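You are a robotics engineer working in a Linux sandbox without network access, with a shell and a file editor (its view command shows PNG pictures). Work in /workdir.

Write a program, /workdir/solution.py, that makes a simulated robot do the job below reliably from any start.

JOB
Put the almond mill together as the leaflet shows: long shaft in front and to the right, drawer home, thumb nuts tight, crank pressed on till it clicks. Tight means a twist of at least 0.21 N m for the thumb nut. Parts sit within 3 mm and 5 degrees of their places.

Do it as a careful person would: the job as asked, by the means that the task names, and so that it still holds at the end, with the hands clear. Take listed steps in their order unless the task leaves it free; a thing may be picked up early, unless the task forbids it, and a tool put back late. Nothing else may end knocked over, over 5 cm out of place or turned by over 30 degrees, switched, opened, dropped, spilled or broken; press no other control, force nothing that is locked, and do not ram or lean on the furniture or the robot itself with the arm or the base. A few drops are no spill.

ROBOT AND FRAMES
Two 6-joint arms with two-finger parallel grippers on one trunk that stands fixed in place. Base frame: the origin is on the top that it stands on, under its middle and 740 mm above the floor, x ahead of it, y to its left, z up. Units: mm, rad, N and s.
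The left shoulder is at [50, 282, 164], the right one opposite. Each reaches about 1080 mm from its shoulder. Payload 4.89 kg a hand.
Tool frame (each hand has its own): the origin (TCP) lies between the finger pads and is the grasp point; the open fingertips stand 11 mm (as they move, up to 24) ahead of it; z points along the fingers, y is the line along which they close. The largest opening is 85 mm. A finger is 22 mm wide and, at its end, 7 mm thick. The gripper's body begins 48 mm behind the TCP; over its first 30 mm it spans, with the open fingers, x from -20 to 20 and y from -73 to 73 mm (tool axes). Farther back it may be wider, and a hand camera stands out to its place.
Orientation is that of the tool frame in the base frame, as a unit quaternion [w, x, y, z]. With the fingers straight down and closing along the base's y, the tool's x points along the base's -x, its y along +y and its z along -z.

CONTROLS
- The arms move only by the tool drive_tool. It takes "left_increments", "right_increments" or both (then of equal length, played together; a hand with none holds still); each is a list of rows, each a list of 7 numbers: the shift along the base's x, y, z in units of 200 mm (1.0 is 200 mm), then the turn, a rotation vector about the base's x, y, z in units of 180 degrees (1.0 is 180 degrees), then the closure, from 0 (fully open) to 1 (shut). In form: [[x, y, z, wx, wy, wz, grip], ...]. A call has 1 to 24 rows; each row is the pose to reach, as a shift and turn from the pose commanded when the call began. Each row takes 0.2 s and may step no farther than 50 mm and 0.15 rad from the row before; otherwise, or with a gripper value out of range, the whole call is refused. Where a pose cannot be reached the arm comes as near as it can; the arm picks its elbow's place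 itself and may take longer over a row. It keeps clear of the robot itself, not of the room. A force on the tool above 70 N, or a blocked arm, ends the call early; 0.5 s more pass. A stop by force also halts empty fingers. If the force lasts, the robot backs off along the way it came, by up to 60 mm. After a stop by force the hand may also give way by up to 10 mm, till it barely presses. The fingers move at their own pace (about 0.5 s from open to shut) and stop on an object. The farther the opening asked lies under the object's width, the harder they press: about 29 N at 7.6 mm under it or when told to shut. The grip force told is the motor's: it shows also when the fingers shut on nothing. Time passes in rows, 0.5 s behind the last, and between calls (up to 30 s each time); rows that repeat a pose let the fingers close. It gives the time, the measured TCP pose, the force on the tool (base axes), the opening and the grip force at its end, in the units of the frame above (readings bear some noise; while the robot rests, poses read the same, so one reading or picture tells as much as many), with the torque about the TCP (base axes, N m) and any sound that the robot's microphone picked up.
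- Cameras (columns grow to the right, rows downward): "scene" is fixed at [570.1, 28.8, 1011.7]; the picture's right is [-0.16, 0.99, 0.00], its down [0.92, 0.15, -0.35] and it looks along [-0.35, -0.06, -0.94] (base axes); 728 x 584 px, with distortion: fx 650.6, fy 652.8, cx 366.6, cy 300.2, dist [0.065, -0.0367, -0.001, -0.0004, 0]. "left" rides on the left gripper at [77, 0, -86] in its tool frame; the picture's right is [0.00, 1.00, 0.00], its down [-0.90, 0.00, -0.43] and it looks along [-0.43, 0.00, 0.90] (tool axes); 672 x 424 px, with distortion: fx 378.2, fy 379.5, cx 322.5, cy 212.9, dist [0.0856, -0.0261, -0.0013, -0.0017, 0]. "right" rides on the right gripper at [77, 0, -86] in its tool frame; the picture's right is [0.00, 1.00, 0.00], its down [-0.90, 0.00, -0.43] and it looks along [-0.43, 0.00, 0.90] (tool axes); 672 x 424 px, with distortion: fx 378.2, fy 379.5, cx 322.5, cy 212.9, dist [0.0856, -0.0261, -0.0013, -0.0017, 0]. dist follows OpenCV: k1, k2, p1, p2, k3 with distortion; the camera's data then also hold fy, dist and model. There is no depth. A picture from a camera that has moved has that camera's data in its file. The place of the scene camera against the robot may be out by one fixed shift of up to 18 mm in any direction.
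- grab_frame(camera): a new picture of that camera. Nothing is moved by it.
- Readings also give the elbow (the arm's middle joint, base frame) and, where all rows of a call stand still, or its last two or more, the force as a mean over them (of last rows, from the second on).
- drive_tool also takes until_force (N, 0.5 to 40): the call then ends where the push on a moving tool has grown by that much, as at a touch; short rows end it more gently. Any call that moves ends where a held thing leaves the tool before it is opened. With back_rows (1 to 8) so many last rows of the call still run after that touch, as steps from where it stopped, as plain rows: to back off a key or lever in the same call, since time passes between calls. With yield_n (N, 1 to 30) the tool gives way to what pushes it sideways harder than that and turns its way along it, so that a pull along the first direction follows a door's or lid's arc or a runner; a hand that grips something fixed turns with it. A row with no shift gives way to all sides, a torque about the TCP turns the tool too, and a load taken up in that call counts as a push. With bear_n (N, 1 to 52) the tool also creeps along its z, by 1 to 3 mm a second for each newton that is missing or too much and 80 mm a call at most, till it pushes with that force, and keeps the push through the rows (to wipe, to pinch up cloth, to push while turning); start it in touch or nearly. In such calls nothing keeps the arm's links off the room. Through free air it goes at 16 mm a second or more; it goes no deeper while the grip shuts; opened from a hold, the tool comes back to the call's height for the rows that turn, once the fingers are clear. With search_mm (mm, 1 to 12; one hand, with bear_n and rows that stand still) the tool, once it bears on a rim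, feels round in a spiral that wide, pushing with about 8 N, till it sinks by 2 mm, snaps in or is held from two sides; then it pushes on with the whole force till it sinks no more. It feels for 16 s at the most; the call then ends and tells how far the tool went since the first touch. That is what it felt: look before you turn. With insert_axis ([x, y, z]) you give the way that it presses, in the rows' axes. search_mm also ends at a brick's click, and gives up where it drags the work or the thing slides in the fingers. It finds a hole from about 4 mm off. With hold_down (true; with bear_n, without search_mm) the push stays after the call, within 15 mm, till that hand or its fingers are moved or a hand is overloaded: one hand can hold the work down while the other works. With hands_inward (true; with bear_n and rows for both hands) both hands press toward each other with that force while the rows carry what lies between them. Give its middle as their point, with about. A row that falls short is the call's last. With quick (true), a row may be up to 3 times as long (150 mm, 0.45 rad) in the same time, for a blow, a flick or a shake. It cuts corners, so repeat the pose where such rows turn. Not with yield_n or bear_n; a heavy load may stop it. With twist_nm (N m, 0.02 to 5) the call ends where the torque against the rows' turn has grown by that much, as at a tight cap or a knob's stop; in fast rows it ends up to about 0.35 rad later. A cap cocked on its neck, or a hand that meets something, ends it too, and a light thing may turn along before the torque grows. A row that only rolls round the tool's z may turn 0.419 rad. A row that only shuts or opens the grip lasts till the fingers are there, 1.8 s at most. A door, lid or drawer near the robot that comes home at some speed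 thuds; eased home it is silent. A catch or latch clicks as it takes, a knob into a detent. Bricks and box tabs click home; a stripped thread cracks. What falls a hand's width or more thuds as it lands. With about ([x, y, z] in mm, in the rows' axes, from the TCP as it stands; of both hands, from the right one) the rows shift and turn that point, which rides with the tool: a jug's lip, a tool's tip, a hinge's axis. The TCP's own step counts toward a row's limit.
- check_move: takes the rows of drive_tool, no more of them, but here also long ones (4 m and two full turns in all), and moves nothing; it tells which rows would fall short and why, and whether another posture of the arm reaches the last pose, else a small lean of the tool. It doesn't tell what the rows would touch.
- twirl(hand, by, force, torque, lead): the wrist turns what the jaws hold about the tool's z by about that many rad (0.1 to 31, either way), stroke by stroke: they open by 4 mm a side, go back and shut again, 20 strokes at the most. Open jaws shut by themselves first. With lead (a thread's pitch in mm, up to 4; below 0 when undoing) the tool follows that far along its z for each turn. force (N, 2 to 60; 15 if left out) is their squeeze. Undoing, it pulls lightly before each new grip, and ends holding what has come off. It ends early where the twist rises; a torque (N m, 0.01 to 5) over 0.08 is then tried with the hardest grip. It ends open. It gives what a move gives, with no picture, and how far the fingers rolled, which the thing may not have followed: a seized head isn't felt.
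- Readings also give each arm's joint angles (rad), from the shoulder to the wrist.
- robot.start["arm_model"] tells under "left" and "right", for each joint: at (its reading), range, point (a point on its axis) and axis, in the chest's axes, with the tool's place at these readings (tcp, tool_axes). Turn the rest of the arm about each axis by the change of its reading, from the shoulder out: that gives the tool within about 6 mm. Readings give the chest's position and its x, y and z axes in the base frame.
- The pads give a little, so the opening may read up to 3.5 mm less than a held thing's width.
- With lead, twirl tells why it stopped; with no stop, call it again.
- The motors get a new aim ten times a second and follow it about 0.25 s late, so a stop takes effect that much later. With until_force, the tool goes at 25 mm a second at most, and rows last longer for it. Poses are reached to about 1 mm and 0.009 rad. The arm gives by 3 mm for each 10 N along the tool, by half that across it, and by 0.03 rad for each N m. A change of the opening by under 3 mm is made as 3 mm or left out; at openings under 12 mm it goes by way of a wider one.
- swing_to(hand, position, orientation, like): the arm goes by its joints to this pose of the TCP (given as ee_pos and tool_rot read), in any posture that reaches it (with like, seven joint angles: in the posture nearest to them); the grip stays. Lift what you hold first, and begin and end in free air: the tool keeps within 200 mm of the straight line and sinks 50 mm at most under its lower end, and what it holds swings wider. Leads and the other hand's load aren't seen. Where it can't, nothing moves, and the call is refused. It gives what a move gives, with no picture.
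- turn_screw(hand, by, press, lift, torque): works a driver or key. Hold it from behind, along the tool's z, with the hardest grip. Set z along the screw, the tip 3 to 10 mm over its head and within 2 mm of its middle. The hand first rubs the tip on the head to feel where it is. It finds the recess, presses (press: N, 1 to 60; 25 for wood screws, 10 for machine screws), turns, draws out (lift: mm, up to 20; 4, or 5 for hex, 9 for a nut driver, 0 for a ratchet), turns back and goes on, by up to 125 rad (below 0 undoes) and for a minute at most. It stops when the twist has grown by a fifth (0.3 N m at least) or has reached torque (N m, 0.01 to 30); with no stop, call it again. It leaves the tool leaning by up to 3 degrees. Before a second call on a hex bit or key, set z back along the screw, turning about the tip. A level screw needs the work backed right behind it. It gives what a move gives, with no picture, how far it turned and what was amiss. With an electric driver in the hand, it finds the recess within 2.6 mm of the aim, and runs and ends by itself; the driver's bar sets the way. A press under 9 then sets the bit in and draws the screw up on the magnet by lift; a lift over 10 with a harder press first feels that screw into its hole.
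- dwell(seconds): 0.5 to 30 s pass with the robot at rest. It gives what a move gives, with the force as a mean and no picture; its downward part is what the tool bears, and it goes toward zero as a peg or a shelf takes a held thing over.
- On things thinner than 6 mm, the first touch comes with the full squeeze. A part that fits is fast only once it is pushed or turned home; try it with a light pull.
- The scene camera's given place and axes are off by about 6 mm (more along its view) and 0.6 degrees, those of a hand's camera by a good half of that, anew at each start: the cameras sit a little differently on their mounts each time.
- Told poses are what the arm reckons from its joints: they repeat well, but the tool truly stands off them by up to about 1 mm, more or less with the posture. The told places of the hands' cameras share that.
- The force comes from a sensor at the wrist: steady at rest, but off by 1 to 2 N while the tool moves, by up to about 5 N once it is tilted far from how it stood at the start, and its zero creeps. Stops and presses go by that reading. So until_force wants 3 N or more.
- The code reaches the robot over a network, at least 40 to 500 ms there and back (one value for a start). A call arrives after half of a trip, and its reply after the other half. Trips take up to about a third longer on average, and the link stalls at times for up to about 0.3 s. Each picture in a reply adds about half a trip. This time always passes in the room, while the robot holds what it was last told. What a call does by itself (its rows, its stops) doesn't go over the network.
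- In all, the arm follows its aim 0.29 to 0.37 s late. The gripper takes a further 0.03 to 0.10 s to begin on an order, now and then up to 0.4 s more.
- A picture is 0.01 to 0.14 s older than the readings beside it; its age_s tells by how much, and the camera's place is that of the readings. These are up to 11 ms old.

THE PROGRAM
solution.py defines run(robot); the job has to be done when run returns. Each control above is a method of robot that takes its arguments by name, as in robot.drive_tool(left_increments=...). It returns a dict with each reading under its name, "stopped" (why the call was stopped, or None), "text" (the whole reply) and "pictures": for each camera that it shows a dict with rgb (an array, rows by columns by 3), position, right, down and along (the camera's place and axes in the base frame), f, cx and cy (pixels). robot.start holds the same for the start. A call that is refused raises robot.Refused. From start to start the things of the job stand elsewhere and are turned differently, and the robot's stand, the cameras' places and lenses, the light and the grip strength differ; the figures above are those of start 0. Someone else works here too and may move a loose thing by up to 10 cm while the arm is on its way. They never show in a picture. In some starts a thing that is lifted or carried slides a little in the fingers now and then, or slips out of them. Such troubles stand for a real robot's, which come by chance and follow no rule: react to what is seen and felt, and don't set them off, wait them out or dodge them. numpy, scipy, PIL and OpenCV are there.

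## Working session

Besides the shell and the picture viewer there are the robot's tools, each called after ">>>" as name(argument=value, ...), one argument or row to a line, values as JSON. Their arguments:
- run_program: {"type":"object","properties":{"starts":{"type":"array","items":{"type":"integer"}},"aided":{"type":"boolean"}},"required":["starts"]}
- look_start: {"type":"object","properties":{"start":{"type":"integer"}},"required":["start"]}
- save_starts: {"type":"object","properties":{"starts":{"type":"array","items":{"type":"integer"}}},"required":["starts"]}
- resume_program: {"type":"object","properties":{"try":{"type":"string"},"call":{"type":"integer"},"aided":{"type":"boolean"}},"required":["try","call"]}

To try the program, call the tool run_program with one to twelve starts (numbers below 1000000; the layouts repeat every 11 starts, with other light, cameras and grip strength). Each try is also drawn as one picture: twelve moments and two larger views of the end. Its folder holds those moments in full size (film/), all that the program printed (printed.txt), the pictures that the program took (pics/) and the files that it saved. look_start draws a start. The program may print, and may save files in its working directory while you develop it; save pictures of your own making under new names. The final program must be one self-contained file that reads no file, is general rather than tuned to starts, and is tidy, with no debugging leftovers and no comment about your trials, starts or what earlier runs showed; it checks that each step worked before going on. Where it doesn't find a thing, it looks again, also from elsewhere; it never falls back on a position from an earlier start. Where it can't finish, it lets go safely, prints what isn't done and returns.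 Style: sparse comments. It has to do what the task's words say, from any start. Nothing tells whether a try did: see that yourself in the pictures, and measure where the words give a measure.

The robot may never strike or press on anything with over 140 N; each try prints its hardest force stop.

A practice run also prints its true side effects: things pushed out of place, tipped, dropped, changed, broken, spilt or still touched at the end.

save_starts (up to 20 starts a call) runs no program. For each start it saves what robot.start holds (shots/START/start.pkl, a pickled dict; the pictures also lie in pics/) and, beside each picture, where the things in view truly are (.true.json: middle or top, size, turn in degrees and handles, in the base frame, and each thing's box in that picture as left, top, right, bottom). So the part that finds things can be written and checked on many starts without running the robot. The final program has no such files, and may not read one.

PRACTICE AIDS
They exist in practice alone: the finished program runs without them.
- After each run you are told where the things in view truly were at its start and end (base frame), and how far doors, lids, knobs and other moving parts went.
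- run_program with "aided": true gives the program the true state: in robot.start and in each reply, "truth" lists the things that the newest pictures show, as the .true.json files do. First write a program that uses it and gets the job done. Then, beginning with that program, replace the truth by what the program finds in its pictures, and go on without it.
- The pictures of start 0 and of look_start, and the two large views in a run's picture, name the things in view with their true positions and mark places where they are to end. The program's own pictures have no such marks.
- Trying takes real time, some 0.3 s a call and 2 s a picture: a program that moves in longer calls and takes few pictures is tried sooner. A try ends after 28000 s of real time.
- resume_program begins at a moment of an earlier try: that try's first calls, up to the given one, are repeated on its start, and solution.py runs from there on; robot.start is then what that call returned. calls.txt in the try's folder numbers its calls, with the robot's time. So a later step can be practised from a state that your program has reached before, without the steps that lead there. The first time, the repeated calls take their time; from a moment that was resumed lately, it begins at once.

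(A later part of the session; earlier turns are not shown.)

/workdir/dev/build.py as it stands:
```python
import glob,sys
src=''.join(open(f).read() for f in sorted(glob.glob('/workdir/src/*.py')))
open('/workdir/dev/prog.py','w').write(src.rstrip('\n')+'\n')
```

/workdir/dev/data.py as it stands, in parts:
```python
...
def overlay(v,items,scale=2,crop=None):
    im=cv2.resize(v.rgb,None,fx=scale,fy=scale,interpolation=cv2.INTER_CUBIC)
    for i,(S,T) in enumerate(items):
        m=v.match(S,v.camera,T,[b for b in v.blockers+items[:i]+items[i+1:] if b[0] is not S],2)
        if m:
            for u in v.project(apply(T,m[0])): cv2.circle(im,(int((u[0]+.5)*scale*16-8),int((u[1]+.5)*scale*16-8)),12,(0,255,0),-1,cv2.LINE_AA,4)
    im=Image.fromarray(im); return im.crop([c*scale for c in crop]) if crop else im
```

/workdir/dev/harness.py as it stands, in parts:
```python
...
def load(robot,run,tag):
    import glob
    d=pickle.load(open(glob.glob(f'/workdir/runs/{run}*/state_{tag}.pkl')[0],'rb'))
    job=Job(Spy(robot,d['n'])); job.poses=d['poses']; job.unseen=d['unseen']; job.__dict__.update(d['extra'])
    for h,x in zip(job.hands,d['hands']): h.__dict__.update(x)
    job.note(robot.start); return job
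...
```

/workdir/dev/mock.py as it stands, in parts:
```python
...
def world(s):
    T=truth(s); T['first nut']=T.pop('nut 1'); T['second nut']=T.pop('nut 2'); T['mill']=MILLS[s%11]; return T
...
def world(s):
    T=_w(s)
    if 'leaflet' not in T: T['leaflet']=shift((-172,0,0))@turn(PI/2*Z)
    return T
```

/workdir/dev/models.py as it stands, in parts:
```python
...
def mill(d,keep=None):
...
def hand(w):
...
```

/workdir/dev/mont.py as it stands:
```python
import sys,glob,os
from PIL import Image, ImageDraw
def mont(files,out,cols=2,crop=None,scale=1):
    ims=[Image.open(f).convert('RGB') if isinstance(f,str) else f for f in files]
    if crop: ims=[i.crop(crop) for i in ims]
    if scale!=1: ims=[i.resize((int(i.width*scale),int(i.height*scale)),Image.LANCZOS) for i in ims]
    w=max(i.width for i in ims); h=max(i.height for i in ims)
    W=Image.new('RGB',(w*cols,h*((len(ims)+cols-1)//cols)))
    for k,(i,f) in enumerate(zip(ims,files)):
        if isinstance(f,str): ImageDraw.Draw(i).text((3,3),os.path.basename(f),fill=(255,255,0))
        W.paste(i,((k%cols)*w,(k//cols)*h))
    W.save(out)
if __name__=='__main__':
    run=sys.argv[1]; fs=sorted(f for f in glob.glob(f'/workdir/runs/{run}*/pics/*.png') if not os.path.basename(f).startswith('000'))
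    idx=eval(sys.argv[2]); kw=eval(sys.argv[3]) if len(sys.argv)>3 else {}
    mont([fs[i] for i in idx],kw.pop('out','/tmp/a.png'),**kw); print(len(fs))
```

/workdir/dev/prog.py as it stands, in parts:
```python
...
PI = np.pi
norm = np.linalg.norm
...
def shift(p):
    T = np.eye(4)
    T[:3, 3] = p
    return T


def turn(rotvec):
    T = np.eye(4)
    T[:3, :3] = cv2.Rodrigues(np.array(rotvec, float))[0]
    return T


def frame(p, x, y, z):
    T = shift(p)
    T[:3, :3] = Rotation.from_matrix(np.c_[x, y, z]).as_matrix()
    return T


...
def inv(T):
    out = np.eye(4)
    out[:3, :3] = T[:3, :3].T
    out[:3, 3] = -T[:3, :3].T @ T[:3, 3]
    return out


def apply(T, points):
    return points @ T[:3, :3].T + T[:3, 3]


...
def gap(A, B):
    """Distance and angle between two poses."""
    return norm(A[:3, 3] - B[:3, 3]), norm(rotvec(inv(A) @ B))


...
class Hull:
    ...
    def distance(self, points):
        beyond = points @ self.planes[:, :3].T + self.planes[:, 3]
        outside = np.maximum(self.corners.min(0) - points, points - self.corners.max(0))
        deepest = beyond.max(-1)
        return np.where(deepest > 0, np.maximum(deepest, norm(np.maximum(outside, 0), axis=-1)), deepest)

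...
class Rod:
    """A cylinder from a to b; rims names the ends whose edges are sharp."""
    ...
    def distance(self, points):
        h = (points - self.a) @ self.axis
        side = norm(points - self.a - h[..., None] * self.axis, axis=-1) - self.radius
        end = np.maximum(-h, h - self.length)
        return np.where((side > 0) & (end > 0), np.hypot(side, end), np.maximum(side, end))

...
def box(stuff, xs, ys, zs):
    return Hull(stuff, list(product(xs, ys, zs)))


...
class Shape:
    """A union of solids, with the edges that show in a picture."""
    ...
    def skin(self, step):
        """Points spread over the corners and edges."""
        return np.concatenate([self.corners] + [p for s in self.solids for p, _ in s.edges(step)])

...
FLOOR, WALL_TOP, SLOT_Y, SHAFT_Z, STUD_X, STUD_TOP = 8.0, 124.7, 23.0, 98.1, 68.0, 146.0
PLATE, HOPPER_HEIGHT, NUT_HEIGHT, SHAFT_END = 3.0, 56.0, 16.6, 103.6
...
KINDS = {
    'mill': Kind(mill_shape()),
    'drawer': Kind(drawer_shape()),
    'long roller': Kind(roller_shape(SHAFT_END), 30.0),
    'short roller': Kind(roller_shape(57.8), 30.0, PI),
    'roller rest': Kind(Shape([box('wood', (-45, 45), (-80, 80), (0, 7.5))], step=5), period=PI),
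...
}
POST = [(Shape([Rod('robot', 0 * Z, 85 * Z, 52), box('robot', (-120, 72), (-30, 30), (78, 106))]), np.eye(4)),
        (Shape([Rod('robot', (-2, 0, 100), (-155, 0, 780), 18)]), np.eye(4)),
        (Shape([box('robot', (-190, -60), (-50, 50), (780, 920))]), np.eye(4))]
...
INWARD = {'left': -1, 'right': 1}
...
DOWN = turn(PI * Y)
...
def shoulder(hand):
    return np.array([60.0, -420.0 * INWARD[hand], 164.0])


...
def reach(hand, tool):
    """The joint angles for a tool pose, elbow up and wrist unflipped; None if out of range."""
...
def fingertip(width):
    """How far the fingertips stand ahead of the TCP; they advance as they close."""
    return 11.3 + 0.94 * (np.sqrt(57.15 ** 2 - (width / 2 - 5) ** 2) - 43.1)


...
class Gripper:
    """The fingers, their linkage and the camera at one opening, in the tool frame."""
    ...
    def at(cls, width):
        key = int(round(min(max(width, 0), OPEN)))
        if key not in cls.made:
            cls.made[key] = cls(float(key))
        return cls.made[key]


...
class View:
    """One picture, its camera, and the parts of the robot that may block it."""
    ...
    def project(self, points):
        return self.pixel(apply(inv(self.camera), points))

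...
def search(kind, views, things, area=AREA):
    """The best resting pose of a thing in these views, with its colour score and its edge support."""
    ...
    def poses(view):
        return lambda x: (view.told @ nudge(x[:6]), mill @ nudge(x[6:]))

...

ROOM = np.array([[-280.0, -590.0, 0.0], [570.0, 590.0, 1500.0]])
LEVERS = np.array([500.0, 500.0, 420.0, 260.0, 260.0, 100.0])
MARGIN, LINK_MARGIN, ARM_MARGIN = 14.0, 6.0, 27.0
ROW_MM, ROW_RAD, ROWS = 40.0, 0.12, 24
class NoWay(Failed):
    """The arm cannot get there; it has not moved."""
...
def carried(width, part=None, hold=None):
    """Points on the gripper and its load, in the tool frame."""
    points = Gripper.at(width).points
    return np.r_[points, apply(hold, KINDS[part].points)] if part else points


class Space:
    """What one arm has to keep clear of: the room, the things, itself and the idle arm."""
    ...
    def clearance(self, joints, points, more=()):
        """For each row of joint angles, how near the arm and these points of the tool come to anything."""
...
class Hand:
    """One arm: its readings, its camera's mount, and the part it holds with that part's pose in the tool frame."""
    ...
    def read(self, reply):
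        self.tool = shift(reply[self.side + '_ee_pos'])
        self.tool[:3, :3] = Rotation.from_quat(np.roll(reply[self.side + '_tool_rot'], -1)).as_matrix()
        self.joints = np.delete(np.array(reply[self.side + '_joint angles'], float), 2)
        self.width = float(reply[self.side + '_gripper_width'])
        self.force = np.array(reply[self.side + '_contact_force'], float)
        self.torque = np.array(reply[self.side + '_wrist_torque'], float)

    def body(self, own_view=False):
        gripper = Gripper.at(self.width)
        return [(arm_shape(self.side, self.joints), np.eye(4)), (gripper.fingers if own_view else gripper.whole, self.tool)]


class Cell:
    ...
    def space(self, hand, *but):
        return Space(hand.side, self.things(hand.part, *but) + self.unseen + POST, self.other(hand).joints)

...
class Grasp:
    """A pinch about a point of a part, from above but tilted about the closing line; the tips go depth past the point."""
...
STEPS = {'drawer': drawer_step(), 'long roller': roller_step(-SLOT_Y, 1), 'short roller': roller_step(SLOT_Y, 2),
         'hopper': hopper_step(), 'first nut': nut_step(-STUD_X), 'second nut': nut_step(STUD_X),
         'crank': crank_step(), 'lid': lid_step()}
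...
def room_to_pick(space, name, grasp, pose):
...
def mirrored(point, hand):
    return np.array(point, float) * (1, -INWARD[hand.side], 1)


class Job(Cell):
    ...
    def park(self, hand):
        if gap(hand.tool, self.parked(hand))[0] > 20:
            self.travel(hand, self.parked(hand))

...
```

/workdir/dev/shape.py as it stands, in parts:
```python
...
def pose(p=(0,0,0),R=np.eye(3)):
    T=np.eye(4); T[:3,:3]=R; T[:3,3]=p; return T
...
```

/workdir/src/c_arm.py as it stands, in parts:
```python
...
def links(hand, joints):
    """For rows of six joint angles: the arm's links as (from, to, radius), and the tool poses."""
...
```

View /workdir/start0/pics/000_scene.png

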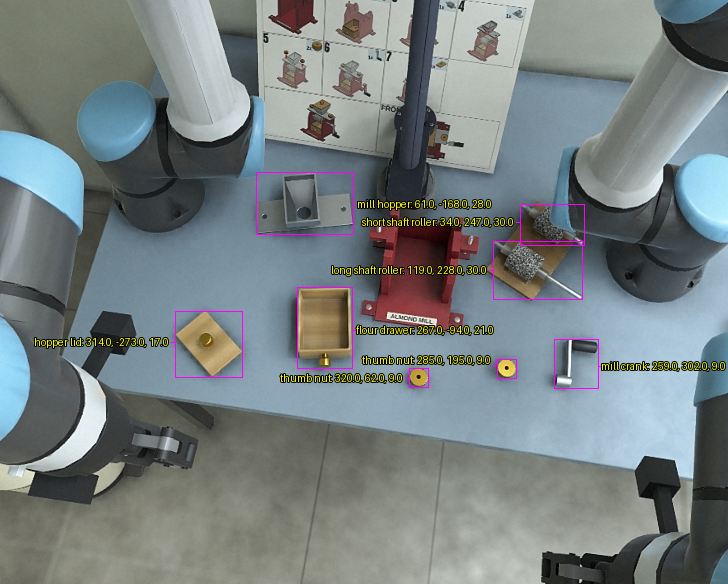

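```bash
cd /workdir; python3 - <<'E'
import sys; sys.path.insert(0,'dev')
from mont import mont
mont([f'shots/{s}/pics/000_scene.png' for s in (1,4,5,8)],'/tmp/a.png',cols=2,crop=(0,60,728,500))
E
```

```text
(no output)
```

View /tmp/a.png

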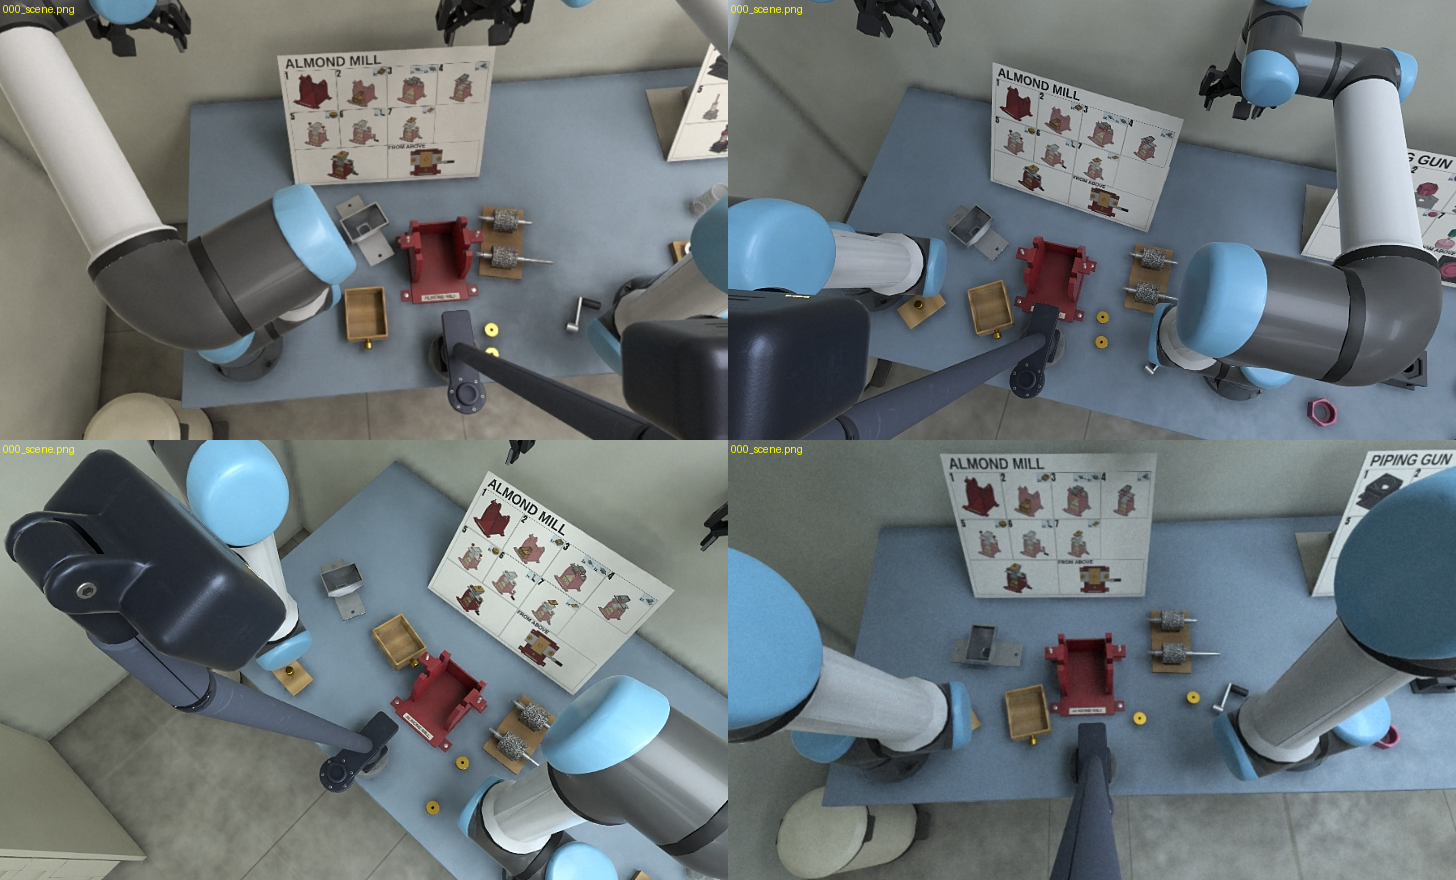

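```bash
cd /workdir; python3 dev/build.py; cat > /tmp/post.py <<'E'
import sys; sys.path.insert(0,'/workdir/dev')
from data import *
from mont import mont
ims=[]
for run in ('010_start7','010_start2'):
    L=pickle.load(open(f'/workdir/runs/{run}/log.pkl','rb'))
    for cam,pic,r,n in L:
        v=View(pic,[])
        p=v.project(np.array([[20,0,80.]]))[0]; d=norm(v.camera[:3,3]-[20,0,80])
        if cam!='scene' and 90<p[0]<580 and 60<p[1]<360:
            im=overlay(v,[POST[0]],2); c=(p*2).astype(int)
            ims.append(im.crop((c[0]-240,c[1]-220,c[0]+240,c[1]+220))); print(run,cam,n,d,v.camera[:3,3])
mont(ims[:6],'/tmp/a.png',cols=3)
E
OMP_NUM_THREADS=1 python3 /tmp/post.py; tail -30 runs/014_start8/printed.txt; cat runs/014_start8/calls.txt | tail -25
```

```text
010_start7 left 3 492.3353125665475 [331.  190.9 410.5]
010_start7 right 4 490.8813298547827 [ 329.6 -189.6  410.4]
010_start7 left 14 343.3087531654269 [265.5 102.9 296.8]
010_start7 left 17 336.93929720351707 [264.7 -81.  297. ]
010_start2 left 3 491.7786290598647 [331.4 189.5 410.1]
010_start2 right 4 490.8809427957048 [ 330.1 -190.   409.7]
010_start2 left 14 348.16262004988414 [273.4  99.8 296.9]
010_start2 left 17 343.04224229677607 [272.1 -84.9 296.6]
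, tilt: [-0.028, 1.215]
fingers rolled: 12.566
strokes: 6 369.2 ['stopped', 'text', 'time_s', 'chest position', 'chest axes', 'head pan, tilt', 'fingers rolled', 'strokes', 'pictures']
twirl [0.13 0.45 5.95] F [ 0.3 -0.6 -0.7] T [ 0.04 -0.1  -0.01] w 41.2 roll -1.101
, tilt: [-0.028, 1.215]
fingers rolled: 12.566
strokes: 6 421.9 ['stopped', 'text', 'time_s', 'chest position', 'chest axes', 'head pan, tilt', 'fingers rolled', 'strokes', 'pictures']
twirl [0.36 0.37 3.65] F [-0.2 -0.6  0.3] T [-0.03 -0.09  0.  ] w 41.2 roll -1.091
  [133] twirl stopped: the twist at the wrist rose to the torque asked for
, tilt: [-0.028, 1.215]
fingers rolled: 1.955
strokes: 4
stopped: the twist at the wrist rose to the torque asked for 446.2 ['stopped', 'text', 'time_s', 'chest position', 'chest axes', 'head pan, tilt', 'fingers rolled', 'strokes', 'pictures']
twirl [0.92 1.54 3.24] F [ 0.3 -0.4 -0.2] T [ 0.04 -0.05  0.  ] w 41.2 roll -0.182
110 237.2 s drive_tool
111 237.4 s grab_frame
112 238.8 s drive_tool
113 241.5 s drive_tool
114 243.0 s drive_tool
115 244.6 s drive_tool
116 249.5 s drive_tool
117 249.7 s grab_frame
118 251.3 s drive_tool
119 251.5 s grab_frame
120 252.8 s drive_tool
121 254.6 s drive_tool
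122 254.8 s grab_frame
123 259.0 s drive_tool
124 259.2 s grab_frame
125 287.8 s twirl
126 288.0 s grab_frame
127 317.1 s twirl
128 317.3 s grab_frame
129 369.2 s twirl
130 369.5 s grab_frame
131 421.9 s twirl
132 422.1 s grab_frame
133 446.2 s twirl
134 446.4 s grab_frame
```

View /tmp/a.png

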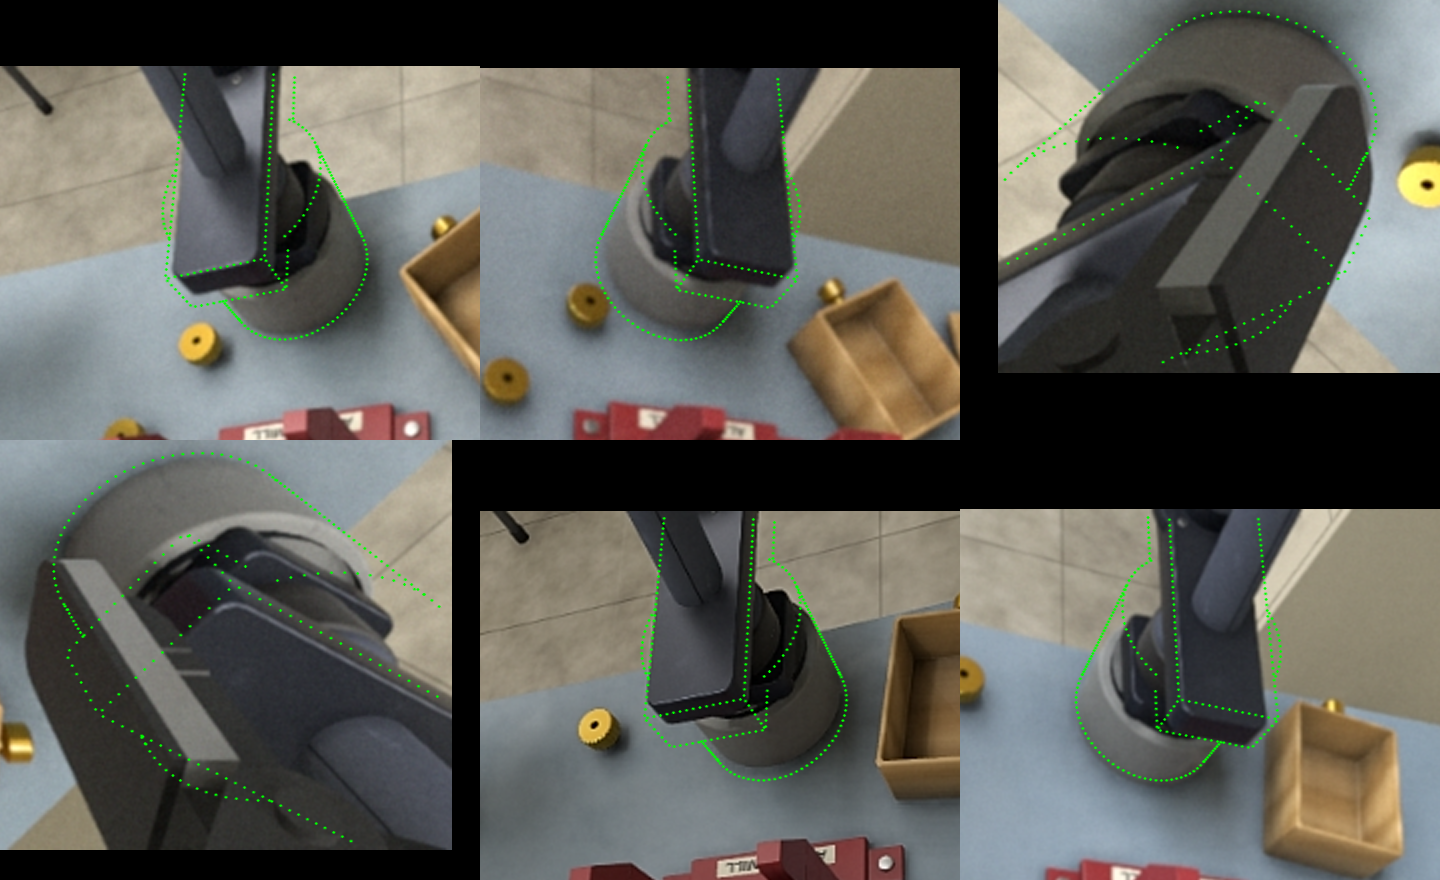

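```bash
cd /workdir; cat > /tmp/post.py <<'E'
import sys; sys.path.insert(0,'/workdir/dev')
from data import *
from mont import mont
ims=[]
S=Shape([Rod('robot', 0 * Z, 40 * Z, 50), Rod('robot',40*Z,88*Z,40), box('robot', (-120, 70), (-29, 29), (88, 102))])
for run in ('010_start7','010_start2','010_start8'):
    L=pickle.load(open(f'/workdir/runs/{run}/log.pkl','rb'))
    for cam,pic,r,n in L:
        v=View(pic,[])
        p=v.project(np.array([[20,0,80.]]))[0]; d=norm(v.camera[:3,3]-[20,0,80])
        if cam!='scene' and 90<p[0]<580 and 60<p[1]<360 and n<10:
            im=overlay(v,[(S,np.eye(4))],4); c=(p*4).astype(int)
            ims.append(im.crop((c[0]-240,c[1]-220,c[0]+240,c[1]+220))); print(run,cam,n,d,v.camera[:3,3])
mont(ims[:6],'/tmp/a.png',cols=3)
E
OMP_NUM_THREADS=1 python3 /tmp/post.py
```

```text
010_start7 left 3 492.3353125665475 [331.  190.9 410.5]
010_start7 right 4 490.8813298547827 [ 329.6 -189.6  410.4]
010_start2 left 3 491.7786290598647 [331.4 189.5 410.1]
010_start2 right 4 490.8809427957048 [ 330.1 -190.   409.7]
010_start8 left 3 491.5769217528423 [330.9 189.1 410.5]
010_start8 right 4 491.28515141412527 [ 329.7 -191.   410.1]
```

View /tmp/a.png

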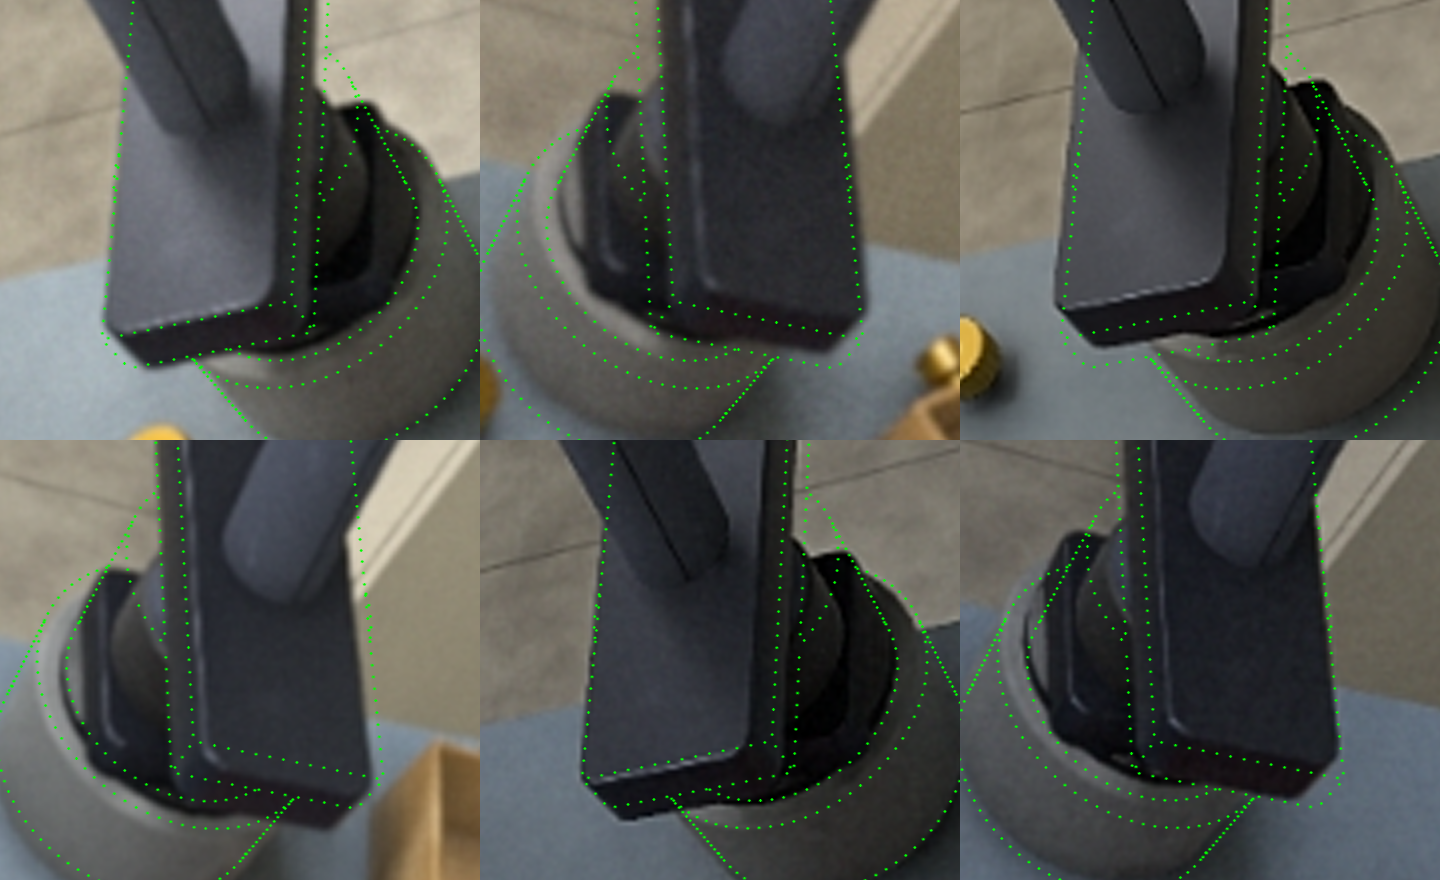

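```bash
cd /workdir; cat > /tmp/c.py <<'E'
import sys,re; sys.path.insert(0,'/workdir/dev')
from data import *
L=pickle.load(open('runs/017_start8/checks.pkl','rb'))
S=Shape([Rod('robot', 0 * Z, 50 * Z, 50), Rod('robot',50*Z,88*Z,42), box('robot', (-120, 70), (-28, 28), (87, 103))])
pts=carried(40); out=[]
for side,Q,t,idle in L:
    m=re.search(r'row (\d+)',t); k=int(m.group(1))-1 if m and 'every row' not in t else None
    tools=links(side,Q)[1]
    P=np.array([apply(T,pts) for T in tools]); 
    d=np.array([[s.distance(p).min() for s in S.solids] for p in P])
    rest=Space(side,POST[1:],idle).clearance(Q,pts)
    if k is None:
        if d.min()<25: out.append(('ok',d.min(0),None))
    elif rest[k]>8: 
        i=np.argmin(S.distance(P[k])); out.append(('no',d[k],d[k-1].min(),pts[i],t[:70]))
ok=sorted([o for o in out if o[0]=='ok'],key=lambda o:o[1].min())
print(len(ok)); 
for o in ok[:14]: print(o[1].round(1))
for o in sorted([o for o in out if o[0]=='no'],key=lambda o:-o[1].min())[:30]: print(o[1].round(1),round(o[2],1),o[3].round(),o[4])
E
OMP_NUM_THREADS=1 python3 /tmp/c.py
```

```text
99
[20.6 -6.1 -7.9]
[19.4  1.3 -7.8]
[35.3  0.7 -7.8]
[21.3 -0.  -7.8]
[10.3 -2.6 -7.7]
[ 9.8  6.6 -7.7]
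[30.2 16.9 -7.5]
[33.5 19.1 -7.4]
[17.1 10.5 -7.3]
[23.8 10.1 -7.3]
[14.4 12.8 -7. ]
[30.2  7.3 -7. ]
[14.5 10.2 -6.8]
[42.6  5.4 -6.5]
[375.7 368.2 333.9] 352.6 [-14. -65. -74.] right hand would fall short: row 8, 9, 10, 11, 12, 13, 14, 15, 16, 17,
[332.5 310.3 276.2] 314.8 [ -62.   22. -112.] right hand would fall short: row 7, 8, 9, 10, 11, 12, 13, 14, 15, 16, 
[315.9 304.2 268.9] 319.1 [ -62.  -22. -112.] left hand would fall short: row 7, 8, 9, 10, 11, 12, 13, 14, 15, 16, 1
[305.8 299.4 262.8] 291.1 [-20. -33. -18.] left hand would fall short: row 7, 8, 9, 10, 11, 12, 13, 14, 15, 16, 1
[292.2 295.2 262.1] 287.4 [-11.  26.  19.] right hand would fall short: row 8, 9, 10, 11, 12, 13, 14, 15, 16, 17,
[298.5 294.2 261.9] 274.9 [-8. 26. 23.] left hand would fall short: row 8, 9, 10, 11, 12, 13, 14, 15, 16, 17, 
[302.7 280.6 261.9] 284.3 [ -62.   22. -112.] right hand would fall short: row 8, 9, 10, 11, 12, 13, 14, 15, 16, 17,
[307.5 294.7 259.2] 298.0 [-20. -33. -18.] left hand would fall short: row 7, 8, 9, 10, 11, 12, 13, 14, 15, 16, 1
[301.3 291.7 255.3] 282.0 [-8. 26. 23.] right hand would fall short: row 7, 8, 9, 10, 11, 12, 13, 14, 15, 16, 
[276.6 272.8 240.6] 274.2 [-14. -52. -29.] right hand would fall short: row 8, 9, 10, 11, 12, 13, 14, 15, 16, 17,
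[279.1 266.5 234.3] 266.0 [-14. -48. -23.] left hand would fall short: row 8, 9, 10, 11, 12, 13, 14, 15, 16, 17, 
[284.8 267.3 231.6] 282.8 [ -62.    6. -112.] right hand would fall short: row 7, 8, 9, 10, 11, 12, 13, 14, 15, 16, 
[270.7 258.2 223.7] 266.7 [-11.  26.  19.] left hand would fall short: row 7, 8, 9, 10, 11, 12, 13, 14, 15, 16, 1
[265.4 257.9 222.3] 260.7 [ -62.  -22. -112.] left hand would fall short: row 8, 9, 10, 11, 12, 13, 14, 15, 16, 17, 
[273.3 255.3 219.8] 276.0 [ -62.  -22. -112.] left hand would fall short: row 7, 8, 9, 10, 11, 12, 13, 14, 15, 16, 1
[270.1 251.3 217.1] 262.0 [ -62.   22. -112.] right hand would fall short: row 8, 9, 10, 11, 12, 13, 14, 15, 16, 17,
[248.4 247.9 216.4] 255.3 [-11.  26.  19.] left hand would fall short: row 8, 9, 10, 11, 12, 13, 14, 15, 16, 17, 
[266.9 249.2 213.7] 274.4 [ -62.   22. -150.] left hand would fall short: row 7, 8, 9, 10, 11, 12, 13, 14, 15, 16, 1
[249.6 245.  211.5] 254.2 [-11. -26.  19.] right hand would fall short: row 7, 8, 9, 10, 11, 12, 13, 14, 15, 16, 
[254.5 243.3 207.2] 260.9 [-20.  33. -18.] left hand would fall short: row 7, 8, 9, 10, 11, 12, 13, 14, 15, 16, 1
[244.  233.1 200. ] 244.6 [-11.  26.  19.] left hand would fall short: row 7, 8, 9, 10, 11, 12, 13, 14, 15, 16, 1
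[239.8 225.5 189.6] 230.4 [-11. -26.  19.] left hand would fall short: row 7, 8, 9, 10, 11, 12, 13, 14, 15, 16, 1
[233.5 221.1 189.3] 242.1 [ -62.  -22. -112.] right hand would fall short: row 7, 8, 9, 10, 11, 12, 13, 14, 15, 16, 
[235.1 225.1 188.9] 235.6 [-14. -65. -74.] right hand would fall short: row 8, 9, 10, 11, 12, 13, 14, 15, 16, 17,
[228.1 222.1 187. ] 224.5 [-11. -26.  19.] right hand would fall short: row 8, 9, 10, 11, 12, 13, 14, 15, 16, 17,
[225.4 220.  185.2] 243.5 [-11. -26.  19.] right hand would fall short: row 7, 8, 9, 10, 11, 12, 13, 14, 15, 16, 
[226.8 210.6 178.9] 233.7 [-11.  26.  19.] left hand would fall short: row 7, 8, 9, 10, 11, 12, 13, 14, 15, 16, 1
[231.8 214.1 178.2] 236.3 [-11.  26.  19.] left hand would fall short: row 7, 8, 9, 10, 11, 12, 13, 14, 15, 16, 1
[212.5 208.  173.2] 235.1 [-11.  26.  19.] left hand would fall short: row 7, 8, 9, 10, 11, 12, 13, 14, 15, 16, 1
[221.2 204.6 171.7] 215.2 [-11. -26.  19.] left hand would fall short: row 7, 8, 9, 10, 11, 12, 13, 14, 15, 16, 1
```

```bash
cd /workdir; python3 - <<'E'
s=open('src/b_parts.py').read()
old=s[s.index("POST = [("):s.index("        (Shape([Rod('robot', (-2, 0, 100)")]
new="""POST = [(Shape([Rod('robot', 0 * Z, 52 * Z, 51), Rod('robot', 52 * Z, 86 * Z, 45),
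                box('robot', (-120, 71), (-29, 29), (86, 104))]), np.eye(4)),
"""
open('src/b_parts.py','w').write(s.replace(old,new))
E
python3 dev/build.py; cat > /tmp/p2.py <<'E'
import sys; sys.path.insert(0,'/workdir/dev')
from mock import *
import prog,time
prog.AMPLE=12
PARKS=[(330,310,330),(430,400,400),(400,500,420),(330,520,450),(380,180,600)]
for p in PARKS: print(p,np.degrees(reach('left',shift(p)@DOWN)).round())
for s in (1,2,4,5,6,7,8,9,10):
    W=world(s); mill=W['mill']; out=[]; t=time.time()
    for name,step in STEPS.items():
        obs=[(KINDS[n].shape,p) for n,p in W.items() if n!=name]+POST
        if name in('crank','lid') or (s==1 and 'nut' in name):
            o=f'{name} {W[name][:2,3].round()} '
            for side in INWARD:
                idle=[h for h in INWARD if h!=side][0]; o+=side[0]+':'
                for P in PARKS:
                    sp=Space(side,obs,reach(idle,shift((P[0],-P[1]*INWARD[idle],P[2]))@DOWN))
                    o+=' %.0f'%max(room_to_pick(sp,name,g,W[name]) for g in step.grasps+step.spare)
                o+='  '
            out.append(o)
        W[name]=mill@step.seats[0 if 'roller' not in name else 3]
        if name=='crank': W[name]=mill@step.seats[0]
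        if 'nut' in name: W[name]=shift(-7*Z)@W[name]
    print(s,' | '.join(out),round(time.time()-t,1),flush=True)
W['second nut']
sp=[(KINDS[n].shape,p) for n,p in W.items() if n in('mill','hopper')]
for depth in (2,3,4,5):
  for w in (27.2,36,41):
    g=Grasp(12.5*Z,X,0,27.6,depth)
    print(depth,w,[round(float(min(S.distance(apply(inv(P)@W['second nut']@turn(a*Z)@g.tool,Gripper.at(w).whole.skin(2))).min() for S,P in sp)),1) for a in np.radians([0,30,45,60,75,90])])
E
OMP_NUM_THREADS=1 python3 /tmp/p2.py; grep -h "close look\|held\|mill \[" runs/012_start8/printed.txt runs/013_start8/printed.txt
```

```text
(330, 310, 330) [ -5. -33. 115.  83.  90.  -5.]
(430, 400, 400) [-18. -19.  98.  79.  90. -18.]
(400, 500, 420) [-36. -22.  96.  75.  90. -36.]
(330, 520, 450) [-48. -29.  95.  67.  90. -48.]
(380, 180, 600) [17. -3. 53. 50. 90. 17.]
1 first nut [ -2. -77.] l: -2 6 6 3 0  r: 0 0 0 0 0   | second nut [ 47. -84.] l: 7 7 7 7 7  r: 8 8 8 8 8   | crank [  45. -240.] l: -28 -13 2 2 -9  r: 2 2 2 2 2   | lid [216. 338.] l: 7 7 7 7 7  r: 7 7 6 -5 7   26.8
2 crank [  47. -248.] l: -35 -11 0 2 -27  r: 2 2 2 2 2   | lid [128. 292.] l: 7 7 7 7 7  r: 1 -2 -13 -12 7   9.8
4 crank [   8. -230.] l: -30 2 4 4 -36  r: 2 2 2 2 2   | lid [ 23. 293.] l: 6 6 6 6 6  r: -28 -1 7 7 -14   7.6
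5 crank [  44. -279.] l: -27 -37 -15 -8 1  r: 1 1 1 1 1   | lid [ 17. 255.] l: 6 6 6 6 6  r: -15 7 7 7 -2   7.9
6 crank [  35. -217.] l: -22 -6 2 2 1  r: 2 2 2 2 2   | lid [ 83. 261.] l: 6 6 6 6 6  r: -2 -11 5 7 6   9.1
7 crank [  89. -275.] l: 1 -16 -40 -26 2  r: 1 1 1 1 1   | lid [ 44. 260.] l: 6 6 6 6 6  r: -18 -8 7 7 -2   10.0
8 crank [ 126. -265.] l: -17 1 -31 -6 4  r: 2 2 2 2 2   | lid [100. 297.] l: -0 -0 -0 -0 -0  r: -2 -12 -3 -1 1   12.3
9 crank [  56. -242.] l: -24 -12 1 2 1  r: 2 2 2 2 2   | lid [124. 294.] l: 7 7 7 7 7  r: 0 -2 -10 -6 7   12.3
10 crank [  62. -222.] l: -27 -9 -2 2 -3  r: 2 2 2 2 2   | lid [114. 271.] l: 7 7 7 7 7  r: -2 -2 -3 -2 7   10.4
2 27.2 [3.5, 3.2, 3.8, 8.3, 10.5, 10.5]
2 36 [1.6, 2.7, 3.9, 6.9, 11.3, 11.3]
2 41 [0.5, 1.1, 2.4, 6.2, 11.9, 11.9]
3 27.2 [2.5, 2.2, 2.8, 7.9, 9.5, 9.5]
3 36 [1.2, 1.8, 3.0, 6.3, 10.3, 10.3]
3 41 [0.2, 0.8, 2.2, 5.7, 10.9, 10.9]
4 27.2 [1.5, 1.2, 1.9, 7.6, 8.5, 8.5]
4 36 [0.3, 1.3, 2.0, 5.8, 9.3, 9.3]
4 41 [-0.3, 0.4, 2.0, 5.0, 9.9, 9.9]
5 27.2 [0.5, 0.2, 1.2, 7.3, 7.5, 7.5]
5 36 [-0.3, 0.5, 1.0, 5.4, 8.3, 8.3]
5 41 [-1.3, -0.1, 1.1, 4.5, 8.9, 8.9]
close look drawer [ 0.78 -0.39  0.53] 1.3596319598112336 0.7894572460278891
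held [-0.12  0.06  0.8 ] [0.13 0.35 0.06] 0.69
mill [ 0.74 -0.96  0.04] [ 0.01 -0.05 -0.02] 0.81
held [ 0.1  -0.16  0.  ] [ 0.04  0.02 -0.03] 0.67
mill [ 0.75 -1.17  0.09] [ 0.05 -0.07 -0.02] 0.8
close look long roller [-0.34  0.52 -0.07] 0.24454540666651323 0.8149735711328805
held [ 0.37 -1.26  0.16] [ 0.04 -0.   -0.22] 0.75
mill [-0.78 -0.99  0.31] [-0.05 -0.03  0.1 ] 0.81
held [ 0.05 -0.37  0.31] [-0.04  0.   -0.06] 0.74
mill [-0.99 -1.07  0.19] [-0.05 -0.02  0.07] 0.8
close look short roller [ 1.41  1.87 -0.01] 0.1948255958306926 0.8151618688567925
held [ 0.13 -1.27  0.55] [ 0.21 -0.01 -0.17] 0.84
mill [-1.16 -0.85  0.39] [-0.06 -0.02  0.05] 0.79
held [-0.39  0.06 -0.15] [ 0.09 -0.01  0.03] 0.83
mill [-0.72 -0.8   0.43] [-0.05 -0.02  0.04] 0.8
close look hopper [ 0.74 -0.54  0.25] 0.034564125267039725 0.831434175256357
held [-0.42  0.41 -0.63] [-0.02 -0.42 -0.21] 0.78
mill [-1.08 -0.06  0.24] [-0.    0.01  0.06] 0.72
held [-0.25 -0.17  0.17] [-0.11 -0.02 -0.07] 0.78
mill [-1.03  0.1   0.21] [ 0.01 -0.    0.09] 0.74
close look second nut [-1.45 -0.63  0.53] 0.021282361654153557 0.8378378378378378
held [-1.73 -0.48  0.14] [ 0.05 -0.75  0.  ] 0.8
mill [-0.94 -0.94  1.04] [ 0.07  0.02 -0.01] 0.69
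held [0.52 0.59 0.22] [-0.13  0.84 -0.  ] 0.77
mill [-0.69 -1.19  0.45] [0.04 0.03 0.03] 0.68
```

```bash
cd /workdir; cat > src/f_plan.py <<'E'
# ---------------------------------------------------------------- grasps and seats

THREAD, DRAWER_GAP = 7.0, 19.5
BACK_OFF, LIFT, SPREAD, AMPLE, SCANT = 60.0, 20.0, 14.0, 5.0, 1.0
PARKS = ((330, 310, 330), (430, 400, 400), (350, 490, 440), (380, 180, 600))


class Grasp:
    """A pinch about a point of a part, from above but tilted about the closing line; the tips go depth past the point."""

    def __init__(self, point, closing, tilt, width, depth, cost=0.0):
        z = apply(turn(tilt * closing), -Z)
        self.tool = frame(point + (depth - fingertip(width)) * z, np.cross(closing, z), closing, z)
        self.width, self.cost = width, cost + 2 * abs(tilt)


class Step:
    """How a part goes in. In the mill's frame: its home, the seats at which it is let go, and its hover
    offset from them. Each finger opens by play there. Spare grasps only serve to move it on the table."""

    def __init__(self, home, seats, hover, grasps, play, spare=(), base='mill', axis=None):
        self.home, self.seats, self.hover, self.grasps, self.play = home, seats, np.array(hover, float), grasps, play
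        self.spare, self.base, self.axis = list(spare), base, axis

    def miss(self, pose):
        """How far a pose in the mill's frame is from home, in mm and rad."""
        if self.axis is None:
            return min((gap(pose, shift(self.home[:3, 3] - seat[:3, 3]) @ seat) for seat in self.seats), key=lambda g: g[1])
        along = max((pose[:3, :3] @ self.axis) @ (seat[:3, :3] @ self.axis) for seat in self.seats)
        return gap(pose, self.home)[0], np.arccos(min(along, 1))


def tilts(most, step=10):
    return np.radians(np.arange(-most, most + 1, step))


def yaws(count):
    return [turn(2 * PI * k / count * Z) for k in range(count)]


def both(axis):
    return axis, -axis


def drawer_step():
    ends = [Grasp(np.array([x, y, 41.4]), c, t, 3.4, 14, abs(x) / 20) for x in (0, -15, 15) for y in (50.1, -50.1)
            for c in both(Y) for t in tilts(15, 5)]
    walls = [Grasp(point + 41.4 * Z, c, t, 3.4, 14) for point in (-39 * X, 39 * X, 50.1 * Y)
             for c in both(unit(point)) for t in tilts(45, 15)]
    return Step(shift((0, 0.4, FLOOR)), [shift((0, -DRAWER_GAP, FLOOR))], 130 * Z, ends, 4.5, walls)


def roller_step(y, ends):
    home = shift((0, y, SHAFT_Z))
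    return Step(home, [home @ yaw @ turn(t * X) for yaw in yaws(ends) for t in tilts(60, 20)], 48 * Z,
                [Grasp(0 * X, c, t, 49.8, -9) for c in both(X) for t in tilts(70)], 3, axis=X)


def hopper_step():
    home = shift(WALL_TOP * Z)
    walls = [Grasp(s * 43.5 * Y + 49 * Z, c, t, 3, 4) for s in (-1, 1) for c in both(Y) for t in tilts(30, 15)]
    return Step(home, [home @ yaw for yaw in yaws(2)], 34 * Z,
                [Grasp(49 * Z, c, t, 56.2, 8) for c in both(X) for t in tilts(40)], 7, walls)


def nut_grasp(closing, tilt=0.0):
    return Grasp(12.5 * Z, closing, tilt, 27.6, 3)


def nut_step(x):
    home = shift((x, 0, WALL_TOP + PLATE))
    return Step(home, [shift(THREAD * Z) @ home @ yaw for yaw in yaws(12)], 25 * Z,
                [nut_grasp(yaw[:3, 0], t) for yaw in yaws(24) for t in tilts(45, 15)], 5, axis=Z)


def crank_step():
    home = shift((88, -SLOT_Y, SHAFT_Z))
    hub = [Grasp((13 - 11 / np.cos(t) - 6.5 * abs(np.tan(t))) * X, c, t, 18, 4) for c in both(Y) for t in tilts(30)]
    arm = [Grasp(np.array([18.1, 32, 0]), c, t, 5, 3) for c in both(X) for t in tilts(50)]
    handle = [Grasp(np.array([42, 60.3, 0]), c, t, 16.6, 3, 1) for c in both(Y) for t in tilts(40)]
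    return Step(home, [home @ turn(t * X) for t in tilts(90, 15)], 28 * X, hub, 3.5, arm + handle, 'long roller', X)


def lid_step():
    home = shift((WALL_TOP + HOPPER_HEIGHT - 6) * Z)
    return Step(home, [home @ yaw for yaw in yaws(2)], 22 * Z,
                [Grasp(27 * Z, yaw[:3, 0], t, 18.4, 6) for yaw in yaws(24) for t in tilts(60, 15)], 7, base='hopper')


STEPS = {'drawer': drawer_step(), 'long roller': roller_step(-SLOT_Y, 1), 'short roller': roller_step(SLOT_Y, 2),
         'hopper': hopper_step(), 'first nut': nut_step(-STUD_X), 'second nut': nut_step(STUD_X),
         'crank': crank_step(), 'lid': lid_step()}


def backed(tool):
    return [tool @ shift(-d * Z) for d in np.linspace(0, BACK_OFF, 4)]


def lean(tool):
    return np.arccos(np.clip(-tool[2, 2], -1, 1))


class Crew:
    """A working hand, with the other one parked."""

    def __init__(self, hand, idle, park, things):
        self.hand, self.idle, self.park, self.cost = hand, idle, idle.parked(park), 1.5 * (park != PARKS[0])
        self.space = Space(hand.side, things, reach(idle.side, self.park))

    def strain(self, pose):
        return self.cost + norm(pose[:2, 3] - shoulder(self.hand.side)[:2]) / 200


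class Move:
    """A part's way from where it lies to a seat in the mill's frame, or else to a spot on the table."""

    def __init__(self, score, room, crew, grasp, seat=None, spot=None):
        self.score, self.room, self.crew, self.grasp, self.seat, self.spot = score, room, crew, grasp, seat, spot


class Planner:
    """Chooses the hand, the grasp and the way for one part."""

    def __init__(self, name, poses, hands, bench):
        self.name, self.kind, self.step, self.mill, self.bench = name, KINDS[name], STEPS[name], poses['mill'], bench
        self.things = [(KINDS[other].shape, pose) for other, pose in poses.items() if other != name] + POST
        self.crews = [Crew(hand, idle, park, self.things) for park in PARKS for hand, idle in (hands, hands[::-1])]
        self.barred, self.seatings, self.rooms = set(), {}, {}

    def room_to_pick(self, crew, grasp, pose):
        tool = pose @ grasp.tool
        room = crew.space.room(backed(tool), carried(grasp.width + SPREAD), [(self.kind.shape, pose)])
        if room > SCANT:
            room = min(room, crew.space.room([tool], carried(grasp.width)),
                       crew.space.room([shift(LIFT * Z) @ tool], carried(grasp.width, self.name, inv(grasp.tool))))
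        return min(room, AMPLE)

    def room_to_seat(self, crew, tool, width):
        key = crew, tuple(tool.round(2).ravel())
        if key not in self.rooms:
            points, placed = carried(width + 2 * self.step.play), self.mill @ tool
            room = crew.space.room([placed], points)
            if room > SCANT:
                way = [self.mill @ shift(share * self.step.hover) @ tool for share in np.linspace(0, 1, 6)]
                room = crew.space.room(way + backed(placed), points)
            self.rooms[key] = min(room, AMPLE)
        return self.rooms[key]

    def seating(self, crew, grasp):
        """The best seat for a grasp, with its room and its cost."""
        if (crew, grasp) not in self.seatings:
            best = None, -np.inf, 0
            for seat in sorted(self.step.seats, key=lambda s: lean(s @ grasp.tool)):
                cost = 2 * lean(seat @ grasp.tool)
                if 2 * AMPLE - cost > 2 * best[1] - best[2] + 1e-6:
                    room = self.room_to_seat(crew, seat @ grasp.tool, grasp.width)
                    best = max(best, (seat, room, cost), key=lambda b: 2 * b[1] - b[2])
            self.seatings[crew, grasp] = best
        return self.seatings[crew, grasp]

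    def ranked(self, grasps, crews, pose):
        pairs = [(grasp.cost + crew.strain(pose), crew, grasp) for crew in crews for grasp in grasps]
        return sorted((p for p in pairs if (p[1].hand, p[2]) not in self.barred), key=lambda p: p[0])

    def direct(self, pose, crews):
        best = Move(-np.inf, 0, None, None)
        for cost, crew, grasp in self.ranked(self.step.grasps, crews, pose):
            if 2 * AMPLE - cost <= best.score + 0.3:
                break
            seat, room, extra = self.seating(crew, grasp)
            if room > SCANT and 2 * room - cost - extra > best.score:
                room = min(room, self.room_to_pick(crew, grasp, pose))
                if room > SCANT and 2 * room - cost - extra > best.score:
                    best = Move(2 * room - cost - extra, room, crew, grasp, seat)
        return best

    def spots(self, pose):
        """Resting poses on open parts of the table, the most open first."""
        xs, ys = (np.arange(low, high + 1, 20) for low, high in self.bench)
        grid = np.array(list(product(xs, ys, [10])), float)
        room = np.min([shape.distance(apply(inv(at), grid)) for shape, at in self.things] +
                      [norm((grid - shoulder(side))[:, :2], axis=1) - 150 for side in INWARD], axis=0)
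        chosen = []
        for k in np.argsort(-room):
            if room[k] > self.kind.shape.radius and all(norm(grid[k] - c) > 50 for c in chosen):
                chosen.append(grid[k])
        centred = shift(-apply(pose, self.kind.shape.middle) * (1, 1, 0)) @ pose
        return [shift(c * (1, 1, 0)) @ yaw @ centred for c in chosen[:8] for yaw in yaws(8)]

    def detour(self, pose, best):
        """A move to a spot from which the part goes in more easily, if it beats the best move so far."""
        spots, onward = self.spots(pose), {}
        for cost, crew, grasp in self.ranked(self.step.grasps + self.step.spare, self.crews, pose):
            if 2 * AMPLE - cost - 3 <= best.score + 0.3:
                break
            picking = self.room_to_pick(crew, grasp, pose)
            for k, spot in enumerate(spots):
                if picking <= SCANT or 2 * picking - cost - 3 <= best.score + 0.3:
                    break
                if (k in onward and onward[k].score - 3 <= best.score + 0.3) or self.room_to_pick(crew, grasp, spot) < AMPLE - 1:
                    continue
                onward[k] = onward.get(k) or self.direct(spot, self.crews[:2])
                score = min(2 * picking - cost, onward[k].score) - 3
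                if score > best.score:
                    best = Move(score, picking, crew, grasp, spot=spot)
        return best

    def plan(self, pose):
        move = self.direct(pose, self.crews)
        if move.room < AMPLE - 2:
            move = self.detour(pose, move)
        if move.crew is None:
            raise NoWay(f'no hand has room to take the {self.name}')
        return move


E
python3 - <<'E'
import re
s=open('/workdir/src/e_motion.py').read()
s=s.replace("[[-280.0, -590.0, 0.0]","[[-280.0, -590.0, -2.5]").replace("14.0, 6.0, 27.0","14.0, 6.0, 22.0")
s=s.replace('''    def body(self, own_view=False):''','''    def mirrored(self, point):
        """A point given for the left side, on this hand's side."""
        return np.array(point, float) * (1, -INWARD[self.side], 1)

    def parked(self, park):
        return shift(self.mirrored(park)) @ DOWN

    def body(self, own_view=False):''')
open('/workdir/src/e_motion.py','w').write(s)
E
python3 dev/build.py; cat > /tmp/p.py <<'E'
import sys; sys.path.insert(0,'/workdir/dev')
from mock import *
import prog,time
hands=[Hand(s) for s in INWARD]
def desc(m):
    return f"{m.crew.hand.side[0]}{m.crew.cost and PARKS.index(tuple(int(abs(v)) for v in m.crew.park[:3,3]))} r{m.room:.1f} t{np.degrees(lean(m.grasp.tool)):.0f}"+(f" s{np.degrees(lean(m.seat@m.grasp.tool)):.0f}" if m.seat is not None else f" ->{m.spot[:2,3].round()}")
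for s in eval(sys.argv[1]):
    W=world(s); mill=W['mill']; out=[]
    P=np.array([W[n][:2,3] for n in STEPS]); bench=np.c_[P.min(0),P.max(0)]
    for name,step in STEPS.items():
        t=time.time(); o=name[:2]+' '
        for k in range(3):
            try: m=Planner(name,W,hands,bench).plan(W[name])
            except NoWay: o+='NONE'; break
            o+=desc(m)+' '
            if m.seat is not None: break
            W[name]=m.spot
        out.append(o+'%.0fs'%(time.time()-t))
        W[name]=mill@step.home
        if name=='crank': W[name]=W[name]@turn(-PI/2*X)
    print(s,' | '.join(out),flush=True)
E
(OMP_NUM_THREADS=1 python3 /tmp/p.py "range(0,11,2)" > /tmp/o1 &  OMP_NUM_THREADS=1 python3 /tmp/p.py "range(1,11,2)" > /tmp/o2; wait); cat /tmp/o1 /tmp/o2
```

```text
Still running in the background as job /tmp/bash_jobs.1000/1b1c6e27f385 (pid 3166).
```

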